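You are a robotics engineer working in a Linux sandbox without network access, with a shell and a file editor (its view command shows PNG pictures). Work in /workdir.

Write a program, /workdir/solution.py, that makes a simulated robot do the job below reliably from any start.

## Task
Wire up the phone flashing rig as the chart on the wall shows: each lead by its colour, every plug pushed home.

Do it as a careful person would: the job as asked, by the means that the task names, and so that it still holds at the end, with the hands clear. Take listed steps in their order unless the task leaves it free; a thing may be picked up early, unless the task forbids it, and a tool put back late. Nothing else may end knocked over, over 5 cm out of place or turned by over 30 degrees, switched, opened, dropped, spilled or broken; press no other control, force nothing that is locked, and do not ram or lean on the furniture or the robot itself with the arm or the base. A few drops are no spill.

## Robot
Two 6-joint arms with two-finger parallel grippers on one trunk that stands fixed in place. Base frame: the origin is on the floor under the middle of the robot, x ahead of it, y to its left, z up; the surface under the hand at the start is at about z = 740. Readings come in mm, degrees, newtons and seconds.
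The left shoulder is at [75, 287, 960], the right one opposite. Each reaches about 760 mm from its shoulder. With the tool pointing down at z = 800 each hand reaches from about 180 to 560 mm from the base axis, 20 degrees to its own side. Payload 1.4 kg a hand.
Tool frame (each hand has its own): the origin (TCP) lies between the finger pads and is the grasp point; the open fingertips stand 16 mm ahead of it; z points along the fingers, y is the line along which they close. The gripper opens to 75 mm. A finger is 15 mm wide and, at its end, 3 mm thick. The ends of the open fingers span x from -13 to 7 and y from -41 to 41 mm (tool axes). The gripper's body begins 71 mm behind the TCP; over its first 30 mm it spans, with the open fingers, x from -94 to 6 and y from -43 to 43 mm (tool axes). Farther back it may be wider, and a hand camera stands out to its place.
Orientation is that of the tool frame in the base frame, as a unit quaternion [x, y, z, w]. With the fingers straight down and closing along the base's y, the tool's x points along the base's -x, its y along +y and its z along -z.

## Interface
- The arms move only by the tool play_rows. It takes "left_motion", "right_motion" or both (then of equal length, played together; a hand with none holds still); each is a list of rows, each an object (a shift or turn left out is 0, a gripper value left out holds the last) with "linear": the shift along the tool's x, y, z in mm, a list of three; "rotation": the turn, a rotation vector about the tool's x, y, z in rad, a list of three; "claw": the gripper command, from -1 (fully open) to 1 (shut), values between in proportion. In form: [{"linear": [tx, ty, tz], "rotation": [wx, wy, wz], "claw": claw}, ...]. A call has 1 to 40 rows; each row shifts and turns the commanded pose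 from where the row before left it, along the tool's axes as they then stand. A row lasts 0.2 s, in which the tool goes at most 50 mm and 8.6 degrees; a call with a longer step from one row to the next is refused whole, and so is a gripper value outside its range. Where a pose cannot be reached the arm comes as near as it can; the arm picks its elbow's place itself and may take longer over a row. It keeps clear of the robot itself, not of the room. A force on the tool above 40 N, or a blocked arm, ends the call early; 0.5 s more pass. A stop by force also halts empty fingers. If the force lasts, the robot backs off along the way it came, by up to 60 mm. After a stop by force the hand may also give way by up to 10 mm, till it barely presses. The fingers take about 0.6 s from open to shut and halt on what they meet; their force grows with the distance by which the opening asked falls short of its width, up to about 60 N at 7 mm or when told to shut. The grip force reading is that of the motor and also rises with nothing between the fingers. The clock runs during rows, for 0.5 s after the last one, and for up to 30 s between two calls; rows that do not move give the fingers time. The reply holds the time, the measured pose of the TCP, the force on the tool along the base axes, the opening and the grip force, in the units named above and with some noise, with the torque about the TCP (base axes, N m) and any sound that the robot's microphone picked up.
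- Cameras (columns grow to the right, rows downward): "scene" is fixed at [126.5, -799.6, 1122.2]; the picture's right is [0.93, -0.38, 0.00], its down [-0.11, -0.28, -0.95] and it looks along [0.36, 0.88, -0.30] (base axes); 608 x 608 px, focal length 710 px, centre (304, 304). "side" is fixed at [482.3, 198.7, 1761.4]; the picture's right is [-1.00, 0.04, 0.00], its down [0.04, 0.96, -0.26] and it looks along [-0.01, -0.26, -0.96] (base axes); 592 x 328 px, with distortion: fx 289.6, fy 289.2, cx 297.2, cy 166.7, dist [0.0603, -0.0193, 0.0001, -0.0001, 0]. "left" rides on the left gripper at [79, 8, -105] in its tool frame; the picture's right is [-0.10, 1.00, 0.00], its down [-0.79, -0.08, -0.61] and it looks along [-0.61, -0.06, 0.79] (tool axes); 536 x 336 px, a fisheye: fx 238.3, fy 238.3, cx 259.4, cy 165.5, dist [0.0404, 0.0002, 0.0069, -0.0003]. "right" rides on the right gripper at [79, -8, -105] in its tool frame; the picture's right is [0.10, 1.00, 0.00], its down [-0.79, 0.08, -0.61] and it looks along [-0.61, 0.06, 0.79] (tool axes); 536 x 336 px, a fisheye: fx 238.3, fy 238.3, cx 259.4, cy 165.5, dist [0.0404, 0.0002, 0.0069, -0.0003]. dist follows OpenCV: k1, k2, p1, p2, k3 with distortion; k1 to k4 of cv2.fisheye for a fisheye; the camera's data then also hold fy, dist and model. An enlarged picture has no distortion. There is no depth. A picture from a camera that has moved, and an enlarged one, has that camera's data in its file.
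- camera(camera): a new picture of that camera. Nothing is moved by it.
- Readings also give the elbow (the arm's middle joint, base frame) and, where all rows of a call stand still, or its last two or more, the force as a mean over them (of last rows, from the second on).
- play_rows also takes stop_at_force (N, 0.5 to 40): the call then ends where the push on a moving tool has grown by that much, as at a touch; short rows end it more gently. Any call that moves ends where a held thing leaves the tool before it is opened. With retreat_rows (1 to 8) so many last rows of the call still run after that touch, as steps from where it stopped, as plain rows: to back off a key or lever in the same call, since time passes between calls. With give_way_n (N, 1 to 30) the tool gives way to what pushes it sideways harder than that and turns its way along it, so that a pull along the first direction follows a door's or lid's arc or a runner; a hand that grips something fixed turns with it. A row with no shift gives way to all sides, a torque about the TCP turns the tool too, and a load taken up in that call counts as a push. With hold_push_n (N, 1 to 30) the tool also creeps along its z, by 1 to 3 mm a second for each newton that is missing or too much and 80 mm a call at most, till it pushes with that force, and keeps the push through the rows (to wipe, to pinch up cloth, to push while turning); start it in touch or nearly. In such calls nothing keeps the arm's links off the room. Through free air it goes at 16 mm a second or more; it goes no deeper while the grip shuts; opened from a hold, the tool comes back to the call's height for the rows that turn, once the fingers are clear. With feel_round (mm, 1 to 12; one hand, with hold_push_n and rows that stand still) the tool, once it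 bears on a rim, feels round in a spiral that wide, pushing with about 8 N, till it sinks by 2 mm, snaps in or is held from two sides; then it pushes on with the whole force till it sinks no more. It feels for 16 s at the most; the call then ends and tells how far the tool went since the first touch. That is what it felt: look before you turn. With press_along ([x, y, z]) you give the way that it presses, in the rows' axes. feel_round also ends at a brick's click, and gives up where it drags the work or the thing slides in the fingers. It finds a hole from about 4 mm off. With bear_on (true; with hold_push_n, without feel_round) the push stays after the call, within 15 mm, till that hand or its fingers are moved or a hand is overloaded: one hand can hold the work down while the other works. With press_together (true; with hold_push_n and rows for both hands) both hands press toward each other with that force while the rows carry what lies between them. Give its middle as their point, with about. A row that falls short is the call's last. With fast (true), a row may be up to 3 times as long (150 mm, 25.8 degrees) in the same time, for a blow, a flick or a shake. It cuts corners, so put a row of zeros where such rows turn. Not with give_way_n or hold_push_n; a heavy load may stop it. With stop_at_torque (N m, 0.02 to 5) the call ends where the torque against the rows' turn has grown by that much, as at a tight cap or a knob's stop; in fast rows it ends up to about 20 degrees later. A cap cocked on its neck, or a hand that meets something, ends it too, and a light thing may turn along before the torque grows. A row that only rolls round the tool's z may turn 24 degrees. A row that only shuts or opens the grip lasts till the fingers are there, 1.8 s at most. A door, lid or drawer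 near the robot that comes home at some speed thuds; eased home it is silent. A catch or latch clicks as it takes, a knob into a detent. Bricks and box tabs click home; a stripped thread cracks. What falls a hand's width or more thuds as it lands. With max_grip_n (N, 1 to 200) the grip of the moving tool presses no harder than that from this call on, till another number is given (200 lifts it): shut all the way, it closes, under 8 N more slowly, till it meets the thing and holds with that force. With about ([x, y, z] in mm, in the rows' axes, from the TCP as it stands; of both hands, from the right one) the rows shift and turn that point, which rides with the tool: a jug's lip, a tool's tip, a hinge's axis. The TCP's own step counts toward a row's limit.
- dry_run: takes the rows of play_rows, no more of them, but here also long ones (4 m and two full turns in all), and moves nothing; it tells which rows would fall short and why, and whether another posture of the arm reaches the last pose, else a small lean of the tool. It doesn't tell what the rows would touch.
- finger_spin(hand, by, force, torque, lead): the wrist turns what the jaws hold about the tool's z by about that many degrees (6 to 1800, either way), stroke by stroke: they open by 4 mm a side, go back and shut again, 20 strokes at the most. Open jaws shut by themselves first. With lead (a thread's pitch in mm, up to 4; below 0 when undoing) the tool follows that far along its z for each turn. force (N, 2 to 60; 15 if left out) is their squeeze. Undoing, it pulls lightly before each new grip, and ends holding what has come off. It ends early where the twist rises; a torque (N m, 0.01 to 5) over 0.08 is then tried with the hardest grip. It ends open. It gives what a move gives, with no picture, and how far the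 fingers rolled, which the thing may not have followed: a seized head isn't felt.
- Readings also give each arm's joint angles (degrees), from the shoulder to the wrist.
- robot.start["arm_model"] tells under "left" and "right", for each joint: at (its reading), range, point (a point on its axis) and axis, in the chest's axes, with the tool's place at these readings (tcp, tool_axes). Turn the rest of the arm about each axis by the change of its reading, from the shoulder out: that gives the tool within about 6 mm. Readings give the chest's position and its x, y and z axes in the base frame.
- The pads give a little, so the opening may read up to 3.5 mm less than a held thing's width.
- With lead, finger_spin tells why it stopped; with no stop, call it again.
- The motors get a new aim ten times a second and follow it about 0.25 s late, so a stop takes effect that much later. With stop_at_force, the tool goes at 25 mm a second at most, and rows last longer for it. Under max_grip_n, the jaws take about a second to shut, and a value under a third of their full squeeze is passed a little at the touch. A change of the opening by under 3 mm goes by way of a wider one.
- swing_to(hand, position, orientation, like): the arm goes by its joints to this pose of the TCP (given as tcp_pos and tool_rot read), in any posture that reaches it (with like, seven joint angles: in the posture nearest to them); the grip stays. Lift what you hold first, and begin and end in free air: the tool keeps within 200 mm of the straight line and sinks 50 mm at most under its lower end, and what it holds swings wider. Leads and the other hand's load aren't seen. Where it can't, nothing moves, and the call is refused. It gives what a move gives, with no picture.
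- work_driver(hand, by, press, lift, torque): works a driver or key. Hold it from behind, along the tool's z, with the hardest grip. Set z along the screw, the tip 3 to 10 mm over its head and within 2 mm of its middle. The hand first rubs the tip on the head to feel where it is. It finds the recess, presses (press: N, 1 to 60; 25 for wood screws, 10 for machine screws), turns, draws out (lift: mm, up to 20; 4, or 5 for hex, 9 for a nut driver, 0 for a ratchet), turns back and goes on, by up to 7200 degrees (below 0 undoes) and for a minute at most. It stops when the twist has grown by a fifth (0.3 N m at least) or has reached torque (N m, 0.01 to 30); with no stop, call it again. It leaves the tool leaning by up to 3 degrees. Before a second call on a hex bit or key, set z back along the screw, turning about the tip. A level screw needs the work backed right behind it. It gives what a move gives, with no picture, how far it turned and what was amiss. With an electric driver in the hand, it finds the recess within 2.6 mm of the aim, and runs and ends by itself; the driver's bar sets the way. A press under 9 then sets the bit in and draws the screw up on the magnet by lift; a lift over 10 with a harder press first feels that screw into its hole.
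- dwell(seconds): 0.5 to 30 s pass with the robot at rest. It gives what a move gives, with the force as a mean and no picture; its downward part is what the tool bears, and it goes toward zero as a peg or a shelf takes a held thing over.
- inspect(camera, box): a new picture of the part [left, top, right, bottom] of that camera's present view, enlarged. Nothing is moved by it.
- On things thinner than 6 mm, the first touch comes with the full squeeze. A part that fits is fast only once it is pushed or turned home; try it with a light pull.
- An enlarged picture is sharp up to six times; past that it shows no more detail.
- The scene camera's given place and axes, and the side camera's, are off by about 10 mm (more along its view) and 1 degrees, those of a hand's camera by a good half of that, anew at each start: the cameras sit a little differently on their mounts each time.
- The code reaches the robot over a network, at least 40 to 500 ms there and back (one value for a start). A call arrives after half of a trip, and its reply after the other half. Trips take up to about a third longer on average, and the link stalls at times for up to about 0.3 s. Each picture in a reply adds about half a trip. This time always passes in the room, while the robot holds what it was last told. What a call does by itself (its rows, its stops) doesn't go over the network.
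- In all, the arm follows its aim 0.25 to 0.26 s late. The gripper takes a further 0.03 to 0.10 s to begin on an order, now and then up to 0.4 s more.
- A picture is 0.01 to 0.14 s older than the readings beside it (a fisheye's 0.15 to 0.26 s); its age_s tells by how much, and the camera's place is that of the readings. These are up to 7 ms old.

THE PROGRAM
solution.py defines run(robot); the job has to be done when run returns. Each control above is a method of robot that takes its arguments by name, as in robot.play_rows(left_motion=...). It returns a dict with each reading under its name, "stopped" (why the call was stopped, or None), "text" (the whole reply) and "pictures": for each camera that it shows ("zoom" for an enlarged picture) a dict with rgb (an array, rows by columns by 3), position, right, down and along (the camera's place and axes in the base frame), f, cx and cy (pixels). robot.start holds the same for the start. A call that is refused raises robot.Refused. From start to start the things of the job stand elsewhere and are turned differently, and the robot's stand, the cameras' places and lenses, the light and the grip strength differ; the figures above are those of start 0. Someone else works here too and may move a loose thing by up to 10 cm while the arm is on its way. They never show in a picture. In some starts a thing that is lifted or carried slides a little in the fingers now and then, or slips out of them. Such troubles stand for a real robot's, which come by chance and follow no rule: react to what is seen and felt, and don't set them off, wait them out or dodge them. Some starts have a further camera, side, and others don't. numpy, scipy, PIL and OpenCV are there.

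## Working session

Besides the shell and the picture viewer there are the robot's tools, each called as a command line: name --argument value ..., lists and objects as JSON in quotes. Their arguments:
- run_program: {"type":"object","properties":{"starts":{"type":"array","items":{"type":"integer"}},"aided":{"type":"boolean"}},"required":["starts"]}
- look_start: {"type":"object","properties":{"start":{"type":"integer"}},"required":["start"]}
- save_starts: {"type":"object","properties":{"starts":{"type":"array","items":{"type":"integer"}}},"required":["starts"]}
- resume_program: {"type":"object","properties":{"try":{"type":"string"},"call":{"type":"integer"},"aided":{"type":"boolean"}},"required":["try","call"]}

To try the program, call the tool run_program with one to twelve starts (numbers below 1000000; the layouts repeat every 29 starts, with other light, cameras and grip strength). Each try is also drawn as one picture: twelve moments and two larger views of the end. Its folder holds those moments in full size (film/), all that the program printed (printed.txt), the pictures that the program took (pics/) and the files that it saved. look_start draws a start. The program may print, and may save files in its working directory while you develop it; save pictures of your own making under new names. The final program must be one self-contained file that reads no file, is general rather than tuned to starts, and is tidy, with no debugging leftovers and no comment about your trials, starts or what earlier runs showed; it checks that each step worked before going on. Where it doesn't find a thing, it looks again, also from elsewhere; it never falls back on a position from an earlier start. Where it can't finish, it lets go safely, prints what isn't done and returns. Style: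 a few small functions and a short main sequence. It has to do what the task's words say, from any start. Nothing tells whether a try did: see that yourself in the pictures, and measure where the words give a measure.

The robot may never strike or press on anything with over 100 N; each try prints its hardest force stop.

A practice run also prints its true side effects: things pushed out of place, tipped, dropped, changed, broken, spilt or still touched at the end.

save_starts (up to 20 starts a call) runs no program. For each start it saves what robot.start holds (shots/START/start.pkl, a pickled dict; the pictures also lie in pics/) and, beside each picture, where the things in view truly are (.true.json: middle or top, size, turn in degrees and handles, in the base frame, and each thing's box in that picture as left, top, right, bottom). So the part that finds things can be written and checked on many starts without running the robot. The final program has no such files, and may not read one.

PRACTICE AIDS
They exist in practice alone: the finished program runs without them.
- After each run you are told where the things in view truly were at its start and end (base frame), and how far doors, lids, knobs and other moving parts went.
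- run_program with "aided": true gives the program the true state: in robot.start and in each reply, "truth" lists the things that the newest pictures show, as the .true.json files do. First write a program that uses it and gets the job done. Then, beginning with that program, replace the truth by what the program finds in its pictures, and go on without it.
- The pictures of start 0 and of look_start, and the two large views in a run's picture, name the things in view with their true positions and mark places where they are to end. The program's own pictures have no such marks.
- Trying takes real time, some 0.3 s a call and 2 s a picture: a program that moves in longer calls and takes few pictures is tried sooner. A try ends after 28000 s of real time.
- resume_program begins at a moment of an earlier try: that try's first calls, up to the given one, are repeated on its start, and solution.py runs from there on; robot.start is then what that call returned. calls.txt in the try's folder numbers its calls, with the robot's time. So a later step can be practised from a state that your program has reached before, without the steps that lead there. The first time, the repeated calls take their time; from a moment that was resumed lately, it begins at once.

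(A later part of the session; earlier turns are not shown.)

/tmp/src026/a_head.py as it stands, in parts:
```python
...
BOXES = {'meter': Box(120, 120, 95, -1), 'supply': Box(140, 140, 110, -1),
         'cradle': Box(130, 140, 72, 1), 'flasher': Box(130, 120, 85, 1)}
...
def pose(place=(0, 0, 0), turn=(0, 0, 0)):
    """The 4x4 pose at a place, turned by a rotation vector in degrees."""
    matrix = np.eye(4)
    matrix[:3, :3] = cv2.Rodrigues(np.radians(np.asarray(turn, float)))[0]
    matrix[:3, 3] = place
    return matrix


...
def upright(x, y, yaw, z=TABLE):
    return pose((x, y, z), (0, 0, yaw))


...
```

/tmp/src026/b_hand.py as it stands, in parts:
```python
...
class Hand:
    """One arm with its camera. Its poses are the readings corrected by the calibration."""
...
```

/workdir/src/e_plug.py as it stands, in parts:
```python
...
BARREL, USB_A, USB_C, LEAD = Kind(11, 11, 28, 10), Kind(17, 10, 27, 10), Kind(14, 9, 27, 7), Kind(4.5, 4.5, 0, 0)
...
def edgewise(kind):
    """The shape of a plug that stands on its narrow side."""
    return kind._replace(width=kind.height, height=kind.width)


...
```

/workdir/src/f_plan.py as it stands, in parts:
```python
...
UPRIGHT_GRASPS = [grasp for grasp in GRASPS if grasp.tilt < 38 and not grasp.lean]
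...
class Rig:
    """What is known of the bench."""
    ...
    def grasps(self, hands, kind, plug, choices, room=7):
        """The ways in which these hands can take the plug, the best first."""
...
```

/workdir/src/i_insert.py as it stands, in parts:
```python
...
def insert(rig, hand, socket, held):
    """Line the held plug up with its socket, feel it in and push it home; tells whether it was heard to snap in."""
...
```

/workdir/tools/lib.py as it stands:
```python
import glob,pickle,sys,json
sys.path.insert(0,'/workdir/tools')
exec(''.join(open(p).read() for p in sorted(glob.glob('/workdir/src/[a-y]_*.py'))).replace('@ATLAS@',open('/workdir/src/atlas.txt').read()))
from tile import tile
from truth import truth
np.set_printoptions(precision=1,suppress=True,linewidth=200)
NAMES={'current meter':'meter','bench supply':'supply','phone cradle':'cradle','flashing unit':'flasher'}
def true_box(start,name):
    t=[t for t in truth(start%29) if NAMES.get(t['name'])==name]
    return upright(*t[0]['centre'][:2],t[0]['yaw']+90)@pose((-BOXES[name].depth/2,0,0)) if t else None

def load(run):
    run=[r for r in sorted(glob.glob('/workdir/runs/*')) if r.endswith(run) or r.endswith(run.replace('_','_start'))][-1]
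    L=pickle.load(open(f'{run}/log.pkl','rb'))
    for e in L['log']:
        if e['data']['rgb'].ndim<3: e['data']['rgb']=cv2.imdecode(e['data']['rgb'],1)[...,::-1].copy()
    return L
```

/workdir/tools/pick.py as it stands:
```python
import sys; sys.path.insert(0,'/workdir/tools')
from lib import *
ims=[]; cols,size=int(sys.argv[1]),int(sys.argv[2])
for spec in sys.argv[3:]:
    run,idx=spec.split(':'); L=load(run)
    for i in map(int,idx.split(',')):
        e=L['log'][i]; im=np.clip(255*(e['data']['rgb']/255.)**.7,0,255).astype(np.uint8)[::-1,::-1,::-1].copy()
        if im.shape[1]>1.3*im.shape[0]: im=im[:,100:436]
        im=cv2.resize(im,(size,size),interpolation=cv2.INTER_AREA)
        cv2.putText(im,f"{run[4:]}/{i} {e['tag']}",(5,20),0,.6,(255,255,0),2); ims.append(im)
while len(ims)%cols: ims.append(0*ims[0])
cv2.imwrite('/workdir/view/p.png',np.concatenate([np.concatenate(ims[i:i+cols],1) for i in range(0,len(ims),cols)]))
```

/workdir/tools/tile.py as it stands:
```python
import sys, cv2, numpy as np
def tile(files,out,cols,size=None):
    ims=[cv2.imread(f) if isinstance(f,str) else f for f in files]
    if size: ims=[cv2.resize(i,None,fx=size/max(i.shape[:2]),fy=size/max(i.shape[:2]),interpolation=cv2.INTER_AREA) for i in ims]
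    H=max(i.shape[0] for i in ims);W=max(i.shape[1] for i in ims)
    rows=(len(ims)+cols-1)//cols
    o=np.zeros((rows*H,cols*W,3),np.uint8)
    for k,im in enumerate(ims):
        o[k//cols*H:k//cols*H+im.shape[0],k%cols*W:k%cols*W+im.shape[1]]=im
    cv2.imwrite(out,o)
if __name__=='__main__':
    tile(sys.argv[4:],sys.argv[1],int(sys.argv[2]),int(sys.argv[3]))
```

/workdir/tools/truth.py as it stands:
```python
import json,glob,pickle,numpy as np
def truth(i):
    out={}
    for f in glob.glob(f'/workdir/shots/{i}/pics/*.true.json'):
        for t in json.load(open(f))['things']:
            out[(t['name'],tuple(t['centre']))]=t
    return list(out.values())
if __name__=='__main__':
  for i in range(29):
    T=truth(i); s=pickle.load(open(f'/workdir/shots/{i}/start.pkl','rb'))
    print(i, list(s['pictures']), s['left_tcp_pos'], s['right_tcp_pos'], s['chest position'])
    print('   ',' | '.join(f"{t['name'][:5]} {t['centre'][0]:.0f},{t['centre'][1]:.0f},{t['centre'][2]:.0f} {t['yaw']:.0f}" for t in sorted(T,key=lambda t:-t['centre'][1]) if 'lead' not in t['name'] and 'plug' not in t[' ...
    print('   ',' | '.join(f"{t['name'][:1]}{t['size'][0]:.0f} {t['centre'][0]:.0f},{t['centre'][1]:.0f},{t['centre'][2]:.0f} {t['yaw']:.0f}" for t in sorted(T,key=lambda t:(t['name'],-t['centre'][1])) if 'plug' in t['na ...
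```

run_program --starts '[36,42,32,0,8,20]'

```text
start 36: the program ran to its end; ended at 951 s after 708 calls; force stops 1, the hardest at 44 N; side effects: none; picture: runs/028_start36/film.png
truly, at the start (base frame, mm): red lead middle [480.0, -18.0, 743.0]; red plug middle [491.0, 228.0, 746.0], turned -2.0 degrees; red plug middle [444.0, -261.0, 746.0], turned 164.0 degrees; orange lead middle [423.0, 59.0, 743.0]; orange plug middle [407.0, 303.0, 745.0], turned -5.0 degrees; orange plug middle [487.0, -178.0, 746.0], turned -158.0 degrees; white lead middle [462.0, -92.0, 742.0]; white plug middle [452.0, 153.0, 745.0], turned 4.0 degrees; white plug middle [485.0, -334.0, 744.0], turned -179.0 degrees; green lead middle [370.0, -102.0, 743.0]; green plug middle [458.0, 121.0, 750.0], turned -37.0 degrees; green plug middle [329.0, -344.0, 745.0], turned 170.0 degrees; phone cradle middle [600.0, -146.0, 776.0], turned -90.0 degrees; flashing unit middle [596.0, -320.0, 783.0], turned -97.0 degrees; bench supply middle [591.0, 42.0, 795.0], turned -80.0 degrees
truly, at the end (base frame, mm): red lead middle [402.0, -61.0, 742.0]; red plug middle [488.0, 158.0, 746.0], turned -37.0 degrees; red plug middle [431.0, -294.0, 746.0], turned -152.0 degrees; orange lead middle [375.0, 24.0, 744.0]; orange plug middle [408.0, 267.0, 746.0], turned -7.0 degrees; orange plug middle [396.0, -210.0, 747.0], turned -152.0 degrees; white lead middle [371.0, -244.0, 747.0]; white plug middle [443.0, -112.0, 746.0], turned -80.0 degrees; white plug middle [522.0, -291.0, 768.0], turned -58.0 degrees; green lead middle [355.0, -104.0, 743.0]; green plug middle [434.0, 117.0, 744.0], turned -36.0 degrees; green plug middle [329.0, -345.0, 745.0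], turned 170.0 degrees; phone cradle middle [600.0, -146.0, 776.0], turned -90.0 degrees; bench supply middle [591.0, 42.0, 795.0], turned -80.0 degrees; flashing unit middle [596.0, -321.0, 783.0], turned -97.0 degrees; current meter middle [619.0, 205.0, 788.0], turned -90.0 degrees
dev time limit

start 42: the program ran to its end; ended at 950 s after 613 calls; force stops 1, the hardest at 40 N; side effects: none; picture: runs/028_start42/film.png
truly, at the start (base frame, mm): red lead middle [437.0, 159.0, 742.0]; red plug middle [428.0, 405.0, 745.0], turned 2.0 degrees; red plug middle [443.0, -88.0, 745.0], turned -178.0 degrees; orange lead middle [335.0, 177.0, 743.0]; orange plug middle [389.0, 418.0, 745.0], turned -12.0 degrees; orange plug middle [286.0, -64.0, 745.0], turned 168.0 degrees; white lead middle [422.0, 88.0, 742.0]; white plug middle [419.0, 335.0, 745.0], turned -1.0 degrees; white plug middle [426.0, -157.0, 744.0], turned -179.0 degrees; green lead middle [310.0, 106.0, 742.0]; green plug middle [323.0, 351.0, 744.0], turned -3.0 degrees; green plug middle [297.0, -140.0, 745.0], turned 177.0 degrees; bench supply middle [536.0, 183.0, 795.0], turned -93.0 degrees; current meter middle [569.0, 355.0, 788.0], turned -90.0 degrees; phone cradle middle [550.0, 19.0, 776.0], turned -82.0 degrees; flashing unit middle [554.0, -148.0, 783.0], turned -84.0 degrees
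truly, at the end (base frame, mm): red lead middle [435.0, 158.0, 742.0]; red plug middle [428.0, 405.0, 746.0], turned 2.0 degrees; red plug middle [441.0, -89.0, 746.0], turned -176.0 degrees; orange lead middle [355.0, 157.0, 743.0]; orange plug middle [401.0, 398.0, 746.0], turned 166.0 degrees; orange plug middle [303.0, -83.0, 746.0], turned -19.0 degrees; white lead middle [421.0, 87.0, 742.0]; white plug middle [419.0, 335.0, 745.0], turned -1.0 degrees; white plug middle [426.0, -159.0, 744.0], turned -177.0 degrees; green lead middle [350.0, -240.0, 746.0]; green plug middle [378.0, -63.0, 747.0], turned -49.0 degrees; green plug middle [505.0, -258.0, 748.0], turned -17.0 degrees; phone cradle middle [550.0, 19.0, 776.0], turned -82.0 degrees; flashing unit middle [559.0, -155.0, 783.0], turned -79.0 degrees; current meter middle [569.0, 355.0, 788.0], turned -90.0 degrees; bench supply middle [536.0, 183.0, 795.0], turned -93.0 degrees
dev time limit

start 32: the program ran to its end; ended at 951 s after 613 calls; force stops 0; side effects: none; picture: runs/028_start32/film.png
truly, at the start (base frame, mm): red lead middle [447.0, -13.0, 742.0]; red plug middle [458.0, 234.0, 745.0], turned -3.0 degrees; red plug middle [436.0, -259.0, 745.0], turned 177.0 degrees; orange lead middle [358.0, -76.0, 742.0]; orange plug middle [332.0, 169.0, 745.0], turned 6.0 degrees; orange plug middle [384.0, -321.0, 745.0], turned -174.0 degrees; white lead middle [414.0, -191.0, 742.0]; white plug middle [405.0, 56.0, 745.0], turned 2.0 degrees; white plug middle [422.0, -436.0, 744.0], turned -178.0 degrees; green lead middle [354.0, -207.0, 742.0]; green plug middle [317.0, 35.0, 744.0], turned 14.0 degrees; green plug middle [376.0, -453.0, 745.0], turned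 -176.0 degrees; phone cradle middle [554.0, -179.0, 776.0], turned -86.0 degrees; bench supply middle [547.0, -19.0, 795.0], turned -95.0 degrees; current meter middle [552.0, 148.0, 788.0], turned -79.0 degrees; flashing unit middle [538.0, -339.0, 783.0], turned -100.0 degrees
truly, at the end (base frame, mm): red lead middle [447.0, -13.0, 742.0]; red plug middle [458.0, 234.0, 745.0], turned -3.0 degrees; red plug middle [436.0, -259.0, 745.0], turned 177.0 degrees; orange lead middle [358.0, -76.0, 742.0]; orange plug middle [332.0, 169.0, 745.0], turned 6.0 degrees; orange plug middle [384.0, -321.0, 745.0], turned -174.0 degrees; white lead middle [414.0, -191.0, 742.0]; white plug middle [405.0, 56.0, 745.0], turned 2.0 degrees; white plug middle [422.0, -436.0, 744.0], turned -178.0 degrees; green lead middle [323.0, -469.0, 760.0]; green plug middle [280.0, -413.0, 747.0], turned -54.0 degrees; green plug middle [458.0, -359.0, 776.0], turned -100.0 degrees; flashing unit middle [538.0, -339.0, 782.0], turned -100.0 degrees; phone cradle middle [554.0, -179.0, 776.0], turned -86.0 degrees; current meter middle [552.0, 148.0, 788.0], turned -79.0 degrees; bench supply middle [547.0, -19.0, 795.0], turned -95.0 degrees
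dev time limit

start 0: the program ran to its end; ended at 953 s after 566 calls; force stops 0; side effects: none; picture: runs/028_start0/film.png
truly, at the start (base frame, mm): red lead middle [422.0, 3.0, 743.0]; red plug middle [410.0, 248.0, 745.0], turned 2.0 degrees; red plug middle [437.0, -243.0, 745.0], turned -179.0 degrees; orange lead middle [330.0, 87.0, 742.0]; orange plug middle [336.0, 334.0, 745.0], turned -1.0 degrees; orange plug middle [328.0, -160.0, 745.0], turned 179.0 degrees; white lead middle [404.0, -100.0, 742.0]; white plug middle [426.0, 145.0, 745.0], turned -9.0 degrees; white plug middle [394.0, -345.0, 744.0], turned 178.0 degrees; green lead middle [304.0, -5.0, 743.0]; green plug middle [338.0, 238.0, 746.0], turned -13.0 degrees; green plug middle [279.0, -251.0, 745.0], turned 174.0 degrees; phone cradle middle [546.0, -128.0, 776.0], turned -86.0 degrees; bench supply middle [559.0, 35.0, 795.0], turned -90.0 degrees; flashing unit middle [550.0, -313.0, 783.0], turned -107.0 degrees; current meter middle [560.0, 186.0, 788.0], turned -86.0 degrees
truly, at the end (base frame, mm): red lead middle [422.0, 3.0, 743.0]; red plug middle [410.0, 248.0, 745.0], turned 2.0 degrees; red plug middle [437.0, -243.0, 745.0], turned -179.0 degrees; orange lead middle [330.0, 87.0, 742.0]; orange plug middle [336.0, 334.0, 746.0], turned -1.0 degrees; orange plug middle [321.0, -160.0, 745.0], turned 176.0 degrees; white lead middle [404.0, -100.0, 742.0]; white plug middle [426.0, 145.0, 745.0], turned -9.0 degrees; white plug middle [394.0, -345.0, 744.0], turned 178.0 degrees; green lead middle [306.0, -379.0, 762.0]; green plug middle [258.0, -264.0, 747.0], turned -65.0 degrees; green plug middle [468.0, -324.0, 776.0], turned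 -105.0 degrees; phone cradle middle [546.0, -128.0, 776.0], turned -86.0 degrees; current meter middle [560.0, 186.0, 788.0], turned -86.0 degrees; flashing unit middle [550.0, -313.0, 783.0], turned -107.0 degrees; bench supply middle [559.0, 35.0, 795.0], turned -90.0 degrees
dev time limit

start 8: the program ran to its end; ended at 850 s after 546 calls; force stops 0; side effects: none; picture: runs/028_start8/film.png
truly, at the start (base frame, mm): red lead middle [458.0, 149.0, 742.0]; red plug middle [472.0, 396.0, 745.0], turned -3.0 degrees; red plug middle [444.0, -97.0, 745.0], turned 177.0 degrees; orange lead middle [377.0, -66.0, 742.0]; orange plug middle [379.0, 181.0, 745.0], turned 0.0 degrees; orange plug middle [379.0, -313.0, 745.0], turned 180.0 degrees; white lead middle [395.0, 34.0, 742.0]; white plug middle [398.0, 281.0, 745.0], turned -1.0 degrees; white plug middle [390.0, -210.0, 744.0], turned 179.0 degrees; green lead middle [286.0, -9.0, 742.0]; green plug middle [240.0, 231.0, 744.0], turned 11.0 degrees; green plug middle [333.0, -252.0, 745.0], turned -169.0 degrees; phone cradle middle [548.0, -83.0, 776.0], turned -90.0 degrees; flashing unit middle [541.0, -256.0, 783.0], turned -96.0 degrees; bench supply middle [557.0, 90.0, 795.0], turned -91.0 degrees; current meter middle [560.0, 259.0, 788.0], turned -92.0 degrees
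truly, at the end (base frame, mm): red lead middle [458.0, 149.0, 742.0]; red plug middle [472.0, 396.0, 745.0], turned -3.0 degrees; red plug middle [444.0, -97.0, 745.0], turned 177.0 degrees; orange lead middle [377.0, -66.0, 742.0]; orange plug middle [379.0, 181.0, 745.0], turned 0.0 degrees; orange plug middle [379.0, -313.0, 745.0], turned 180.0 degrees; white lead middle [395.0, 34.0, 742.0]; white plug middle [398.0, 281.0, 745.0], turned -1.0 degrees; white plug middle [390.0, -210.0, 744.0], turned 179.0 degrees; green lead middle [307.0, -348.0, 764.0]; green plug middle [258.0, -234.0, 747.0], turned -83.0 degrees; green plug middle [463.0, -281.0, 776.0], turned -96.0 degrees; flashing unit middle [541.0, -256.0, 783.0], turned -96.0 degrees; current meter middle [560.0, 259.0, 788.0], turned -92.0 degrees; phone cradle middle [548.0, -83.0, 776.0], turned -90.0 degrees; bench supply middle [557.0, 90.0, 795.0], turned -91.0 degrees

start 20: the program ran to its end; ended at 879 s after 560 calls; force stops 0; side effects: none; picture: runs/028_start20/film.png
truly, at the start (base frame, mm): red lead middle [431.0, 80.0, 742.0]; red plug middle [436.0, 326.0, 745.0], turned -1.0 degrees; red plug middle [435.0, -167.0, 745.0], turned -175.0 degrees; orange lead middle [352.0, -12.0, 742.0]; orange plug middle [405.0, 228.0, 745.0], turned -13.0 degrees; orange plug middle [304.0, -255.0, 745.0], turned 168.0 degrees; white lead middle [422.0, -105.0, 743.0]; white plug middle [414.0, 141.0, 747.0], turned -3.0 degrees; white plug middle [448.0, -348.0, 744.0], turned -173.0 degrees; green lead middle [258.0, -25.0, 742.0]; green plug middle [276.0, 219.0, 744.0], turned -4.0 degrees; green plug middle [239.0, -271.0, 745.0], turned 176.0 degrees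; bench supply middle [545.0, 48.0, 795.0], turned -84.0 degrees; phone cradle middle [559.0, -140.0, 776.0], turned -90.0 degrees; flashing unit middle [541.0, -310.0, 783.0], turned -88.0 degrees; current meter middle [555.0, 208.0, 788.0], turned -83.0 degrees
truly, at the end (base frame, mm): red lead middle [431.0, 80.0, 742.0]; red plug middle [436.0, 326.0, 745.0], turned -1.0 degrees; red plug middle [435.0, -167.0, 745.0], turned -175.0 degrees; orange lead middle [352.0, -12.0, 742.0]; orange plug middle [405.0, 228.0, 745.0], turned -13.0 degrees; orange plug middle [304.0, -255.0, 746.0], turned 168.0 degrees; white lead middle [422.0, -105.0, 743.0]; white plug middle [414.0, 141.0, 747.0], turned -3.0 degrees; white plug middle [448.0, -348.0, 744.0], turned -173.0 degrees; green lead middle [298.0, -417.0, 762.0]; green plug middle [247.0, -301.0, 747.0], turned -47.0 degrees; green plug middle [467.0, -347.0, 776.0], turned -86.0 degrees; flashing unit middle [541.0, -310.0, 783.0], turned -88.0 degrees; current meter middle [555.0, 208.0, 788.0], turned -83.0 degrees; phone cradle middle [559.0, -140.0, 776.0], turned -90.0 degrees; bench supply middle [545.0, 48.0, 795.0], turned -84.0 degrees
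```

```bash
cd /workdir; python3 - <<'EOF'
import glob,re
for d in sorted(glob.glob('/workdir/runs/028_*/notes.txt')):
    out=[]
    for l in open(d):
        idx=re.findall(r'\[(\d+) (?:down|low|examine)\]',l)
        l=re.sub(r'\[(cp)?\d+( \w+)?\] ','',l)
        if l.startswith('====='): out.append('|'+l.split()[1][:4]+'@'+l.split('t=')[1].split('.')[0])
        elif l.startswith('gap'): out.append(f'g{l.split()[1]}#{idx[-1] if idx else ""}')
        elif l.startswith('topple'): out.append('TOPPLE'+re.findall(r'(-?50)\.',l)[0])
        elif l.startswith('make'): out.append('make'+re.findall(r'(-?72)\.',l)[0])
        elif l.startswith('RESULT'): out.append('FLAT')
        elif l.startswith('relay'): out.append('relay')
        elif l.startswith('TROUBLE'): out.append('!'+l.split()[2]+'_'+l.split()[-1])
        elif l.startswith('felt'): out.append('s' if 'snap' in l else 'SANK' if 'sank' in l else 'F')
        elif l.startswith('STOP') and 'limit' in l: out.append('40N')
    print(d.split('/')[-2],' '.join(out)[:1500],'\n')
EOF
```

```text
028_start0 |flas@131 g15.5#27 s |MAKE@215 relay g6.3#44 |MAKE@260 relay g12.1#48 |MAKE@304 relay g11.8#51 |MAKE@339 relay g8.6#54 |MAKE@373 relay g8.5#58 |MAKE@418 relay g8.4#61 |MAKE@457 relay g8.1#64 |MAKE@491 relay g8.3#67 |MAKE@527 relay g8.1#70 |MAKE@564 relay g8.2#73 |MAKE@602 relay g8.6#76 |MAKE@637 relay g8.0#79 |MAKE@673 relay g8.0#82 |MAKE@709 relay g8.4#85 |MAKE@749 relay g8.3#88 |MAKE@790 relay g8.7#91 |MAKE@829 relay g8.3#94 |MAKE@863 relay g8.8#97 |MAKE@901 relay g8.5#100 |MAKE@939 relay 

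028_start20 |flas@128 g15.8#27 s |MAKE@196 relay g12.6#39 |MAKE@232 relay g13.7#42 |MAKE@264 relay g7.9#45 |MAKE@300 relay g8.0#48 |MAKE@337 relay g8.2#51 |MAKE@373 relay g8.1#54 |MAKE@404 relay g8.1#57 |MAKE@439 relay g8.2#60 |MAKE@476 relay g8.1#63 |MAKE@508 relay g7.8#66 |MAKE@539 relay g8.2#69 |MAKE@571 relay g8.5#72 |MAKE@603 relay g8.3#75 |MAKE@638 relay g8.3#78 |MAKE@670 relay g8.0#81 |MAKE@708 relay g7.9#84 |MAKE@742 relay g8.0#87 |MAKE@776 relay g8.0#90 |MAKE@811 relay g8.2#93 |MAKE@846 relay g8.1#96 

028_start32 |flas@130 g15.6#27 s |MAKE@214 relay g12.3#46 |MAKE@270 relay g12.1#49 |MAKE@308 relay g12.3#52 |MAKE@343 relay g8.0#55 |MAKE@380 relay g8.1#58 |MAKE@416 relay g8.4#61 |MAKE@449 relay g8.0#65 |MAKE@491 relay g7.9#68 |MAKE@522 relay g8.1#72 |MAKE@568 relay g8.1#75 |MAKE@604 relay g8.3#79 |MAKE@650 relay g8.0#82 |MAKE@686 relay g8.1#86 |MAKE@731 relay g8.2#89 |MAKE@770 relay g8.4#93 |MAKE@813 relay g8.0#97 |MAKE@853 relay g8.5#101 |MAKE@893 relay g8.4#105 |MAKE@940 relay 

028_start36 |flas@123 g12.3#26 s |MAKE@180 make-72 g15.8#41 |supp@228 g15.9#46 FLAT |MAKE@257 make-72 g15.9#49 |supp@288 g15.7#54 FLAT |MAKE@314 make-72 g15.7#57 |supp@347 g15.5#62 FLAT |MAKE@374 make72 g16.0#65 !right_back 40N |MAKE@412 make-72 g15.7#68 |supp@451 g15.5#73 FLAT |MAKE@479 make-72 g15.5#76 |supp@509 g15.7#81 FLAT |MAKE@537 make72 g15.9#84 |supp@569 g15.9#89 FLAT |MAKE@598 relay g15.8#92 |MAKE@631 make72 g16.1#95 |supp@664 g15.5#100 FLAT |MAKE@689 make72 g15.9#103 !right_back |MAKE@724 make-72 g15.8#106 |supp@753 g15.7#111 FLAT |MAKE@784 relay g15.8#114 |MAKE@813 relay g15.8#117 |MAKE@844 make72 g15.8#120 |supp@875 g15.8#125 FLAT |MAKE@904 make72 g15.5#128 |supp@935 

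028_start42 |flas@131 relay g15.7#27 g15.8#32 s |MAKE@249 relay g5.7#46 |MAKE@298 relay g11.9#49 |MAKE@337 make-72 g12.0#52 |crad@372 g12.3#57 FLAT |MAKE@402 make72 g11.9#60 |crad@443 g12.5#65 FLAT |MAKE@472 make72 g12.2#68 |crad@509 g12.1#73 FLAT |MAKE@537 make-72 g12.4#76 |crad@571 g12.3#81 FLAT |MAKE@600 make-72 g12.3#84 |crad@634 g12.0#89 FLAT |MAKE@665 relay g12.7#92 |MAKE@705 make-72 g12.4#95 |crad@741 g12.4#100 FLAT |MAKE@772 make72 g12.2#103 !right_back |MAKE@813 make-72 g12.4#106 |crad@847 g12.3#111 FLAT |MAKE@876 make72 g11.9#114 40N |crad@916 g8.3#119 TOPPLE-50 

028_start8 |flas@122 g15.7#26 s |MAKE@186 relay g12.3#43 |MAKE@219 relay g12.1#46 |MAKE@252 relay g8.2#49 |MAKE@288 relay g8.4#52 |MAKE@319 relay g7.8#55 |MAKE@353 relay g8.0#58 |MAKE@384 relay g8.4#61 |MAKE@420 relay g8.2#64 |MAKE@456 relay g8.1#67 |MAKE@489 relay g8.0#70 |MAKE@520 relay g8.1#73 |MAKE@550 relay g8.5#76 |MAKE@581 relay g8.1#79 |MAKE@615 relay g8.1#82 |MAKE@645 relay g8.2#85 |MAKE@677 relay g8.1#88 |MAKE@713 relay g8.2#91 |MAKE@745 relay g8.2#94 |MAKE@779 relay g8.4#97 |MAKE@814 relay g8.2#100 
```

```bash
cd /workdir && for s in 8 32 20 0; do grep -h '^relay\|examine right\|examine left' runs/028_start$s/notes.txt | sed 's/  */ /g; s/Grasp//; s/\[0\. 0\. 0\. 0\. 0\. 0\.\]//' | sed -n '2,11p' | cut -c1-150; echo; done; tail -8 runs/028_start42/notes.txt | cut -c1-200;  python3 tools/pick.py 6 260 028_8:42,43,45,46,48,49 028_32:48,49,51,52,54,55 028_20:38,39,41,42,44,45
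```

```text
[42 examine] examine right [(0.84, 14), (0.57, 14)] [269.9 -94.5 744.7 0.1 -1.1 107.1]
relay right 14  (tilt=25, skew=0, lean=0, flipped=0) to [ 269.9 -134.5 744.7 0. 0. 107.1] 0
[45 examine] examine right [(0.89, 14), (0.52, 14)] [ 266.9 -134.2 744.5 -0.2 -0.8 102.2]
relay right 14 [ 0. -0. 0. 0. 0. 0.] (tilt=25, skew=0, lean=0, flipped=0) to [ 266.9 -174.2 744.5 0. 0. 102.2] 0
[48 examine] examine right [(0.45, 14), (0.6, 14)] [ 277.4 -171.8 747.2 -0.6 -1. 90.8]
relay right 14 [ 0. -0. 0. 0. 0. 0.] (tilt=25, skew=0, lean=0, flipped=0) to [ 277.4 -211.8 747.2 0. 0. 90.9] 0
[51 examine] examine right [(0.47, 14), (0.57, 14)] [ 276.3 -209.3 747.3 -0.6 -1.3 79.8]
relay right 14 [ 0. 0. 0. 0. 0. -0.] (tilt=25, skew=0, lean=0, flipped=0) to [ 276.3 -249.3 747.3 0. 0. 79.8] 0
[54 examine] examine right [(0.34, 14), (0.56, 14)] [ 267. -245.8 747.2 -0.7 -1.3 77.2]
relay right 14  (tilt=25, skew=0, lean=0, flipped=0) to [ 267. -205.8 747.2 0. 0. 77.2] 0

[45 examine] examine right [(0.82, 14), (0.54, 14)] [ 297.7 -176.9 744.4 -1. -0.1 92.5]
relay right 14 [ 0. 0. 0. 0. 0. -0.] (tilt=25, skew=0, lean=0, flipped=0) to [ 297.7 -216.9 744.4 0. 0. 92.5] 0
[48 examine] examine right [(0.84, 14), (0.57, 14)] [ 298.1 -215.4 744.6 -0.3 -1.1 84.9]
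relay right 14  (tilt=25, skew=0, lean=0, flipped=0) to [ 298.1 -175.4 744.6 0. 0. 84.9] 0
[51 examine] examine right [(0.82, 14), (0.56, 14)] [ 296.2 -174.6 744.2 -0.4 -0.2 82.4]
relay right 14 [ 0. -0. 0. 0. 0. -0.] (tilt=25, skew=0, lean=0, flipped=0) to [ 276.2 -234.6 744.2 0. 0. 82.4] 1
[54 examine] examine right [(0.47, 14), (0.56, 14)] [ 282.6 -234.8 747. -1. -1. 72.3]
relay right 14  (tilt=25, skew=0, lean=0, flipped=0) to [ 282.6 -194.8 747. 0. 0. 72.3] 0
[57 examine] examine right [(0.26, 14), (0.55, 14)] [ 284.9 -194.2 746.9 -1.4 -0.2 65.2]
relay right 14 [-0. 0. 0. 0. 0. -0.] (tilt=25, skew=0, lean=0, flipped=0) to [ 284.9 -234.2 746.9 0. 0. 65.1] 0

[38 examine] examine right [(0.85, 14), (0.5, 14)] [ 268.7 -176.6 743.9 -0.5 -0.4 104. ]
relay right 14  (tilt=25, skew=0, lean=0, flipped=0) to [ 268.7 -136.6 743.9 0. 0. 104. ] 0
[41 examine] examine right [(0.82, 14), (0.59, 14)] [ 270.1 -138.2 745. 0.3 -0.8 95.6]
relay right 14  (tilt=25, skew=0, lean=0, flipped=0) to [ 270.1 -178.2 745. 0. 0. 95.6] 0
[44 examine] examine right [(0.48, 14), (0.6, 14)] [ 280.5 -178.1 747.4 -0.8 -1.4 78.3]
relay right 14 [ 0. -0. 0. 0. 0. 0.] (tilt=25, skew=0, lean=0, flipped=0) to [ 260.5 -238.1 747.4 0. 0. 78.3] 1
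[47 examine] examine right [(0.46, 14), (0.58, 14)] [ 260.7 -237.6 747. -1.2 -1.1 69.6]
relay right 14 [-0. 0. 0. 0. 0. -0.] (tilt=25, skew=0, lean=0, flipped=0) to [ 260.7 -197.6 747. 0. 0. 69.6] 0
[50 examine] examine right [(0.15, 14), (0.59, 14)] [ 260.7 -196.4 746. -4.9 -3.1 67.1]
relay right 14  (tilt=25, skew=10, lean=0, flipped=0) to [ 280.7 -236.4 746. 0. 0. 67.1] 0

[42 examine] examine right [(0.58, 14), (0.47, 14)] [ 337.8 -129.8 744.3 -0.2 -0.2 86.7]
relay right 14 [ 0. 0. 0. 0. 0. -0.] (tilt=25, skew=0, lean=0, flipped=0) to [ 277.8 -129.8 744.3 0. 0. 86.7] 0
[46 examine] examine right [(0.82, 14), (0.55, 14)] [ 342.4 -131.8 744. -0.2 0. 85.6]
relay right 14 [ 0. 0. 0. 0. 0. -0.] (tilt=25, skew=0, lean=0, flipped=0) to [ 282.4 -151.8 744. 0. 0. 85.6] 1
[50 examine] examine right [(0.82, 14), (0.2, 14)] [ 281. -153.7 745.1 -0.3 -1.6 86.1]
relay right 14 [ 0. 0. 0. 0. 0. -0.] (tilt=25, skew=0, lean=0, flipped=0) to [ 301. -193.7 745.1 0. 0. 86.1] 0
[53 examine] examine right [(0.46, 14), (0.57, 14)] [ 310.9 -192.8 746.7 -1.4 -0.1 73.9]
relay right 14 [-0. 0. 0. 0. 0. 0.] (tilt=25, skew=0, lean=0, flipped=0) to [ 270.9 -192.8 746.7 0. 0. 73.9] 0
[56 examine] examine right [(0.26, 14), (0.53, 14)] [ 273.7 -193.3 746.7 -1.1 -0.4 70.3]
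relay right 14 [-0. 0. 0. 0. 0. -0.] (tilt=25, skew=0, lean=0, flipped=0) to [ 273.7 -233.3 746.7 0. 0. 70.3] 0

HEARD 586 pop
===== cradle PHONE t=916.6 real=1334 cpu=112
[116 examine] examine right [(0.23, 14), (0.61, 14)] [384.7 -47.8 746.6  -4.8  -1.8  47.6]
way ('right', (45, 0, 0, 0)) clutter 0 over False
[117 high] [118 low] found [ 7.8 -1.1 -2.1] guess [386.9 -47.4 747.9] fit [385.3 -44.7 747.1  -2.   -0.4  56.2] 0.22
down [-1.5 -0.   2.7  0.1 -0.8 -0. ] [-0.2, -0.4, 2.0]
[119 down] gap 8.3 [0.2, 0.0, 0.6]
topple right Grasp(tilt=25, skew=0, lean=0, flipped=0) [  0.    6.9   5.8 -50.    0.   -0. ]
```

View /workdir/view/p.png

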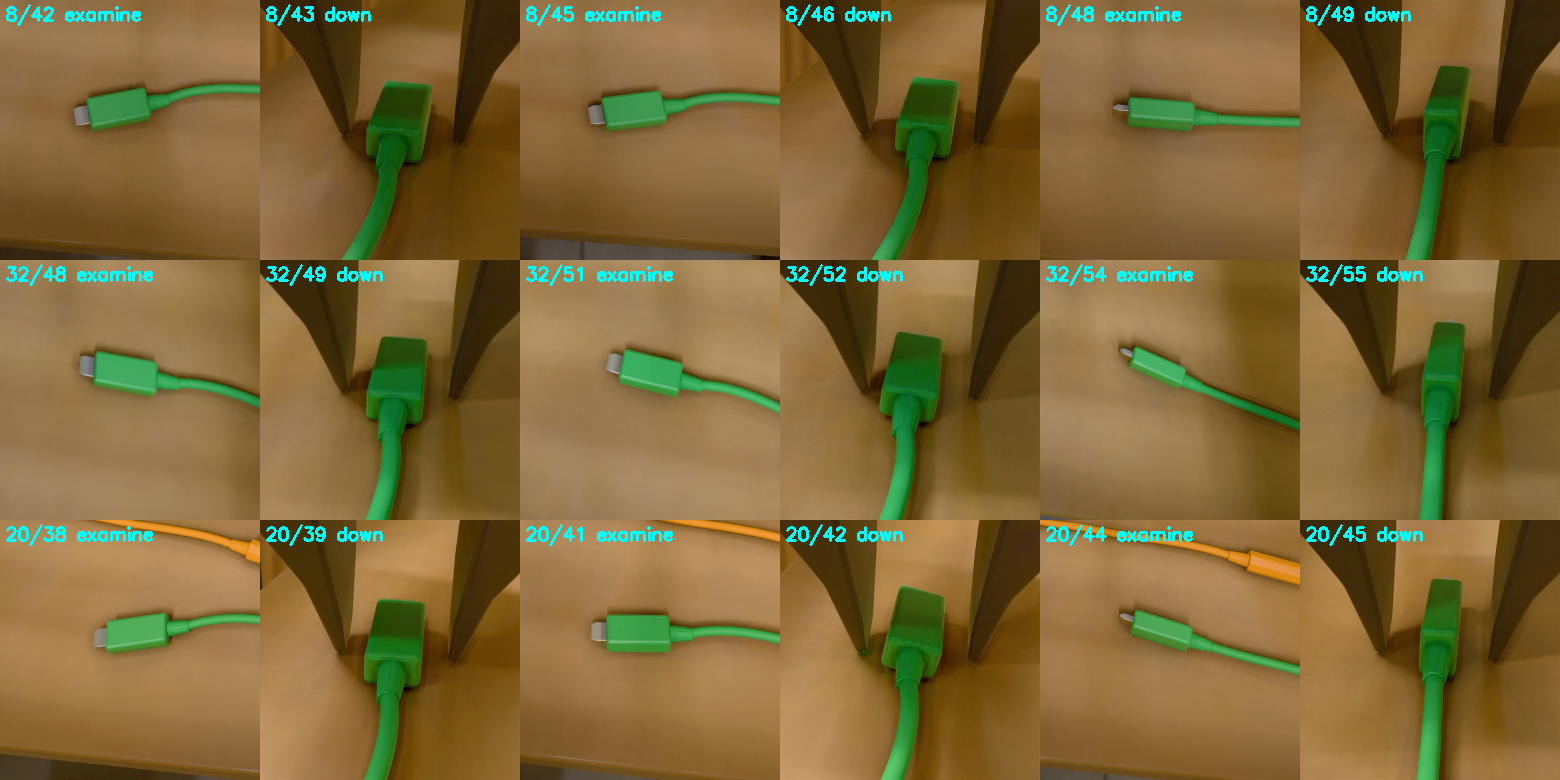

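```bash
cd /workdir && cat > /tmp/feas.py <<'EOF'
import sys; sys.path.insert(0,'tools')
from lib import *
L=load('028_8')
class R: start=L['start']
hands=[Hand(R,'left'),Hand(R,'right')]
rig=Rig(hands,{n:true_box(8,n) for n in BOXES})
shape=edgewise(USB_C)
for x,y in ((270,-170),(300,-100),(340,-100),(380,-100),(300,0),(360,0)):
  for h in (20,45,70,95,120,150):
    plug=upright(x,y,h,747); row=[]
    for roll in (50,-50,40,-40):
        ok=[]
        for hand in hands:
          for g in UPRIGHT_GRASPS:
            if g.skew==0 and any(rig.grasps([hand],shape,plug,[g],7)) and any(rig.grasps([hand],shape,plug@pose(turn=(roll,0,0))@pose((0,0,9)),[g],10)): ok.append(f"{hand.side[0]}{g.tilt}{'f'*g.flipped}")
        row.append(f"{roll}:{','.join(ok)}".ljust(34))
    print(x,y,h,*row)
EOF
python3 /tmp/feas.py
```

```text
270 -170 20 50:r-10                            -50:                               40:r-10                            -40:                              
270 -170 45 50:                                -50:                               40:                                -40:                              
270 -170 70 50:                                -50:                               40:r25                             -40:                              
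270 -170 95 50:                                -50:                               40:                                -40:                              
270 -170 120 50:                                -50:                               40:                                -40:                              
270 -170 150 50:                                -50:                               40:                                -40:                              
300 -100 20 50:r-10                            -50:                               40:r-10                            -40:                              
300 -100 45 50:r10                             -50:                               40:r10                             -40:                              
300 -100 70 50:                                -50:                               40:r25                             -40:                              
300 -100 95 50:                                -50:                               40:                                -40:                              
300 -100 120 50:                                -50:                               40:                                -40:                              
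300 -100 150 50:l10f                            -50:                               40:l10f                            -40:r-10f                         
340 -100 20 50:r25,r10                         -50:                               40:r25,r10,r-10                    -40:l10,r10                       
340 -100 45 50:r25                             -50:                               40:r25                             -40:l10f,l-10,r-10                
340 -100 70 50:                                -50:                               40:r25                             -40:l10f,r-10                     
340 -100 95 50:                                -50:                               40:                                -40:l10f,r25,r10,r-10             
340 -100 120 50:                                -50:r-10f                          40:                                -40:r25,r10,r10f,r-10f            
340 -100 150 50:                                -50:r10f,r-10f                     40:                                -40:r10f,r-10f                    
380 -100 20 50:r25                             -50:l25,l-10f,r25                  40:r25                             -40:l25,l-10f,r25,r10             
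380 -100 45 50:                                -50:r25,r10                        40:                                -40:r25,r10                       
380 -100 70 50:                                -50:r25,r10,r-10                   40:                                -40:r25,r10,r-10                  
380 -100 95 50:                                -50:r25,r10,r-10,r-10f             40:                                -40:r25,r10,r-10,r-10f            
380 -100 120 50:                                -50:r25,r10,r10f,r-10,r-10f        40:                                -40:r25,r10,r10f,r-10,r-10f       
380 -100 150 50:                                -50:r10f                           40:                                -40:r10f                          
300 0 20 50:r-10                            -50:                               40:r-10                            -40:                              
300 0 45 50:r10                             -50:                               40:r10                             -40:                              
300 0 70 50:r25                             -50:                               40:r25                             -40:                              
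300 0 95 50:                                -50:                               40:                                -40:                              
300 0 120 50:                                -50:                               40:l10f                            -40:                              
300 0 150 50:l10f                            -50:                               40:l10f                            -40:r10,r-10f                     
360 0 20 50:r25,r10                         -50:l10,l-10                       40:r25,r10                         -40:l10,l-10,l-10f                
360 0 45 50:                                -50:l10,l-10,r10                   40:r25                             -40:l25,l10,l10f,l-10,r25,r10     
360 0 70 50:                                -50:l-10,r10                       40:r25                             -40:l10f,l-10,r25,r10             
360 0 95 50:                                -50:l10f,r-10                      40:                                -40:l10f,r25,r10,r-10             
360 0 120 50:                                -50:l10f,r25,r10f,r-10f            40:                                -40:l10f,r25,r10,r10f,r-10,r-10f  
360 0 150 50:                                -50:r10,r10f,r-10                  40:                                -40:r10,r10f,r-10                 
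```

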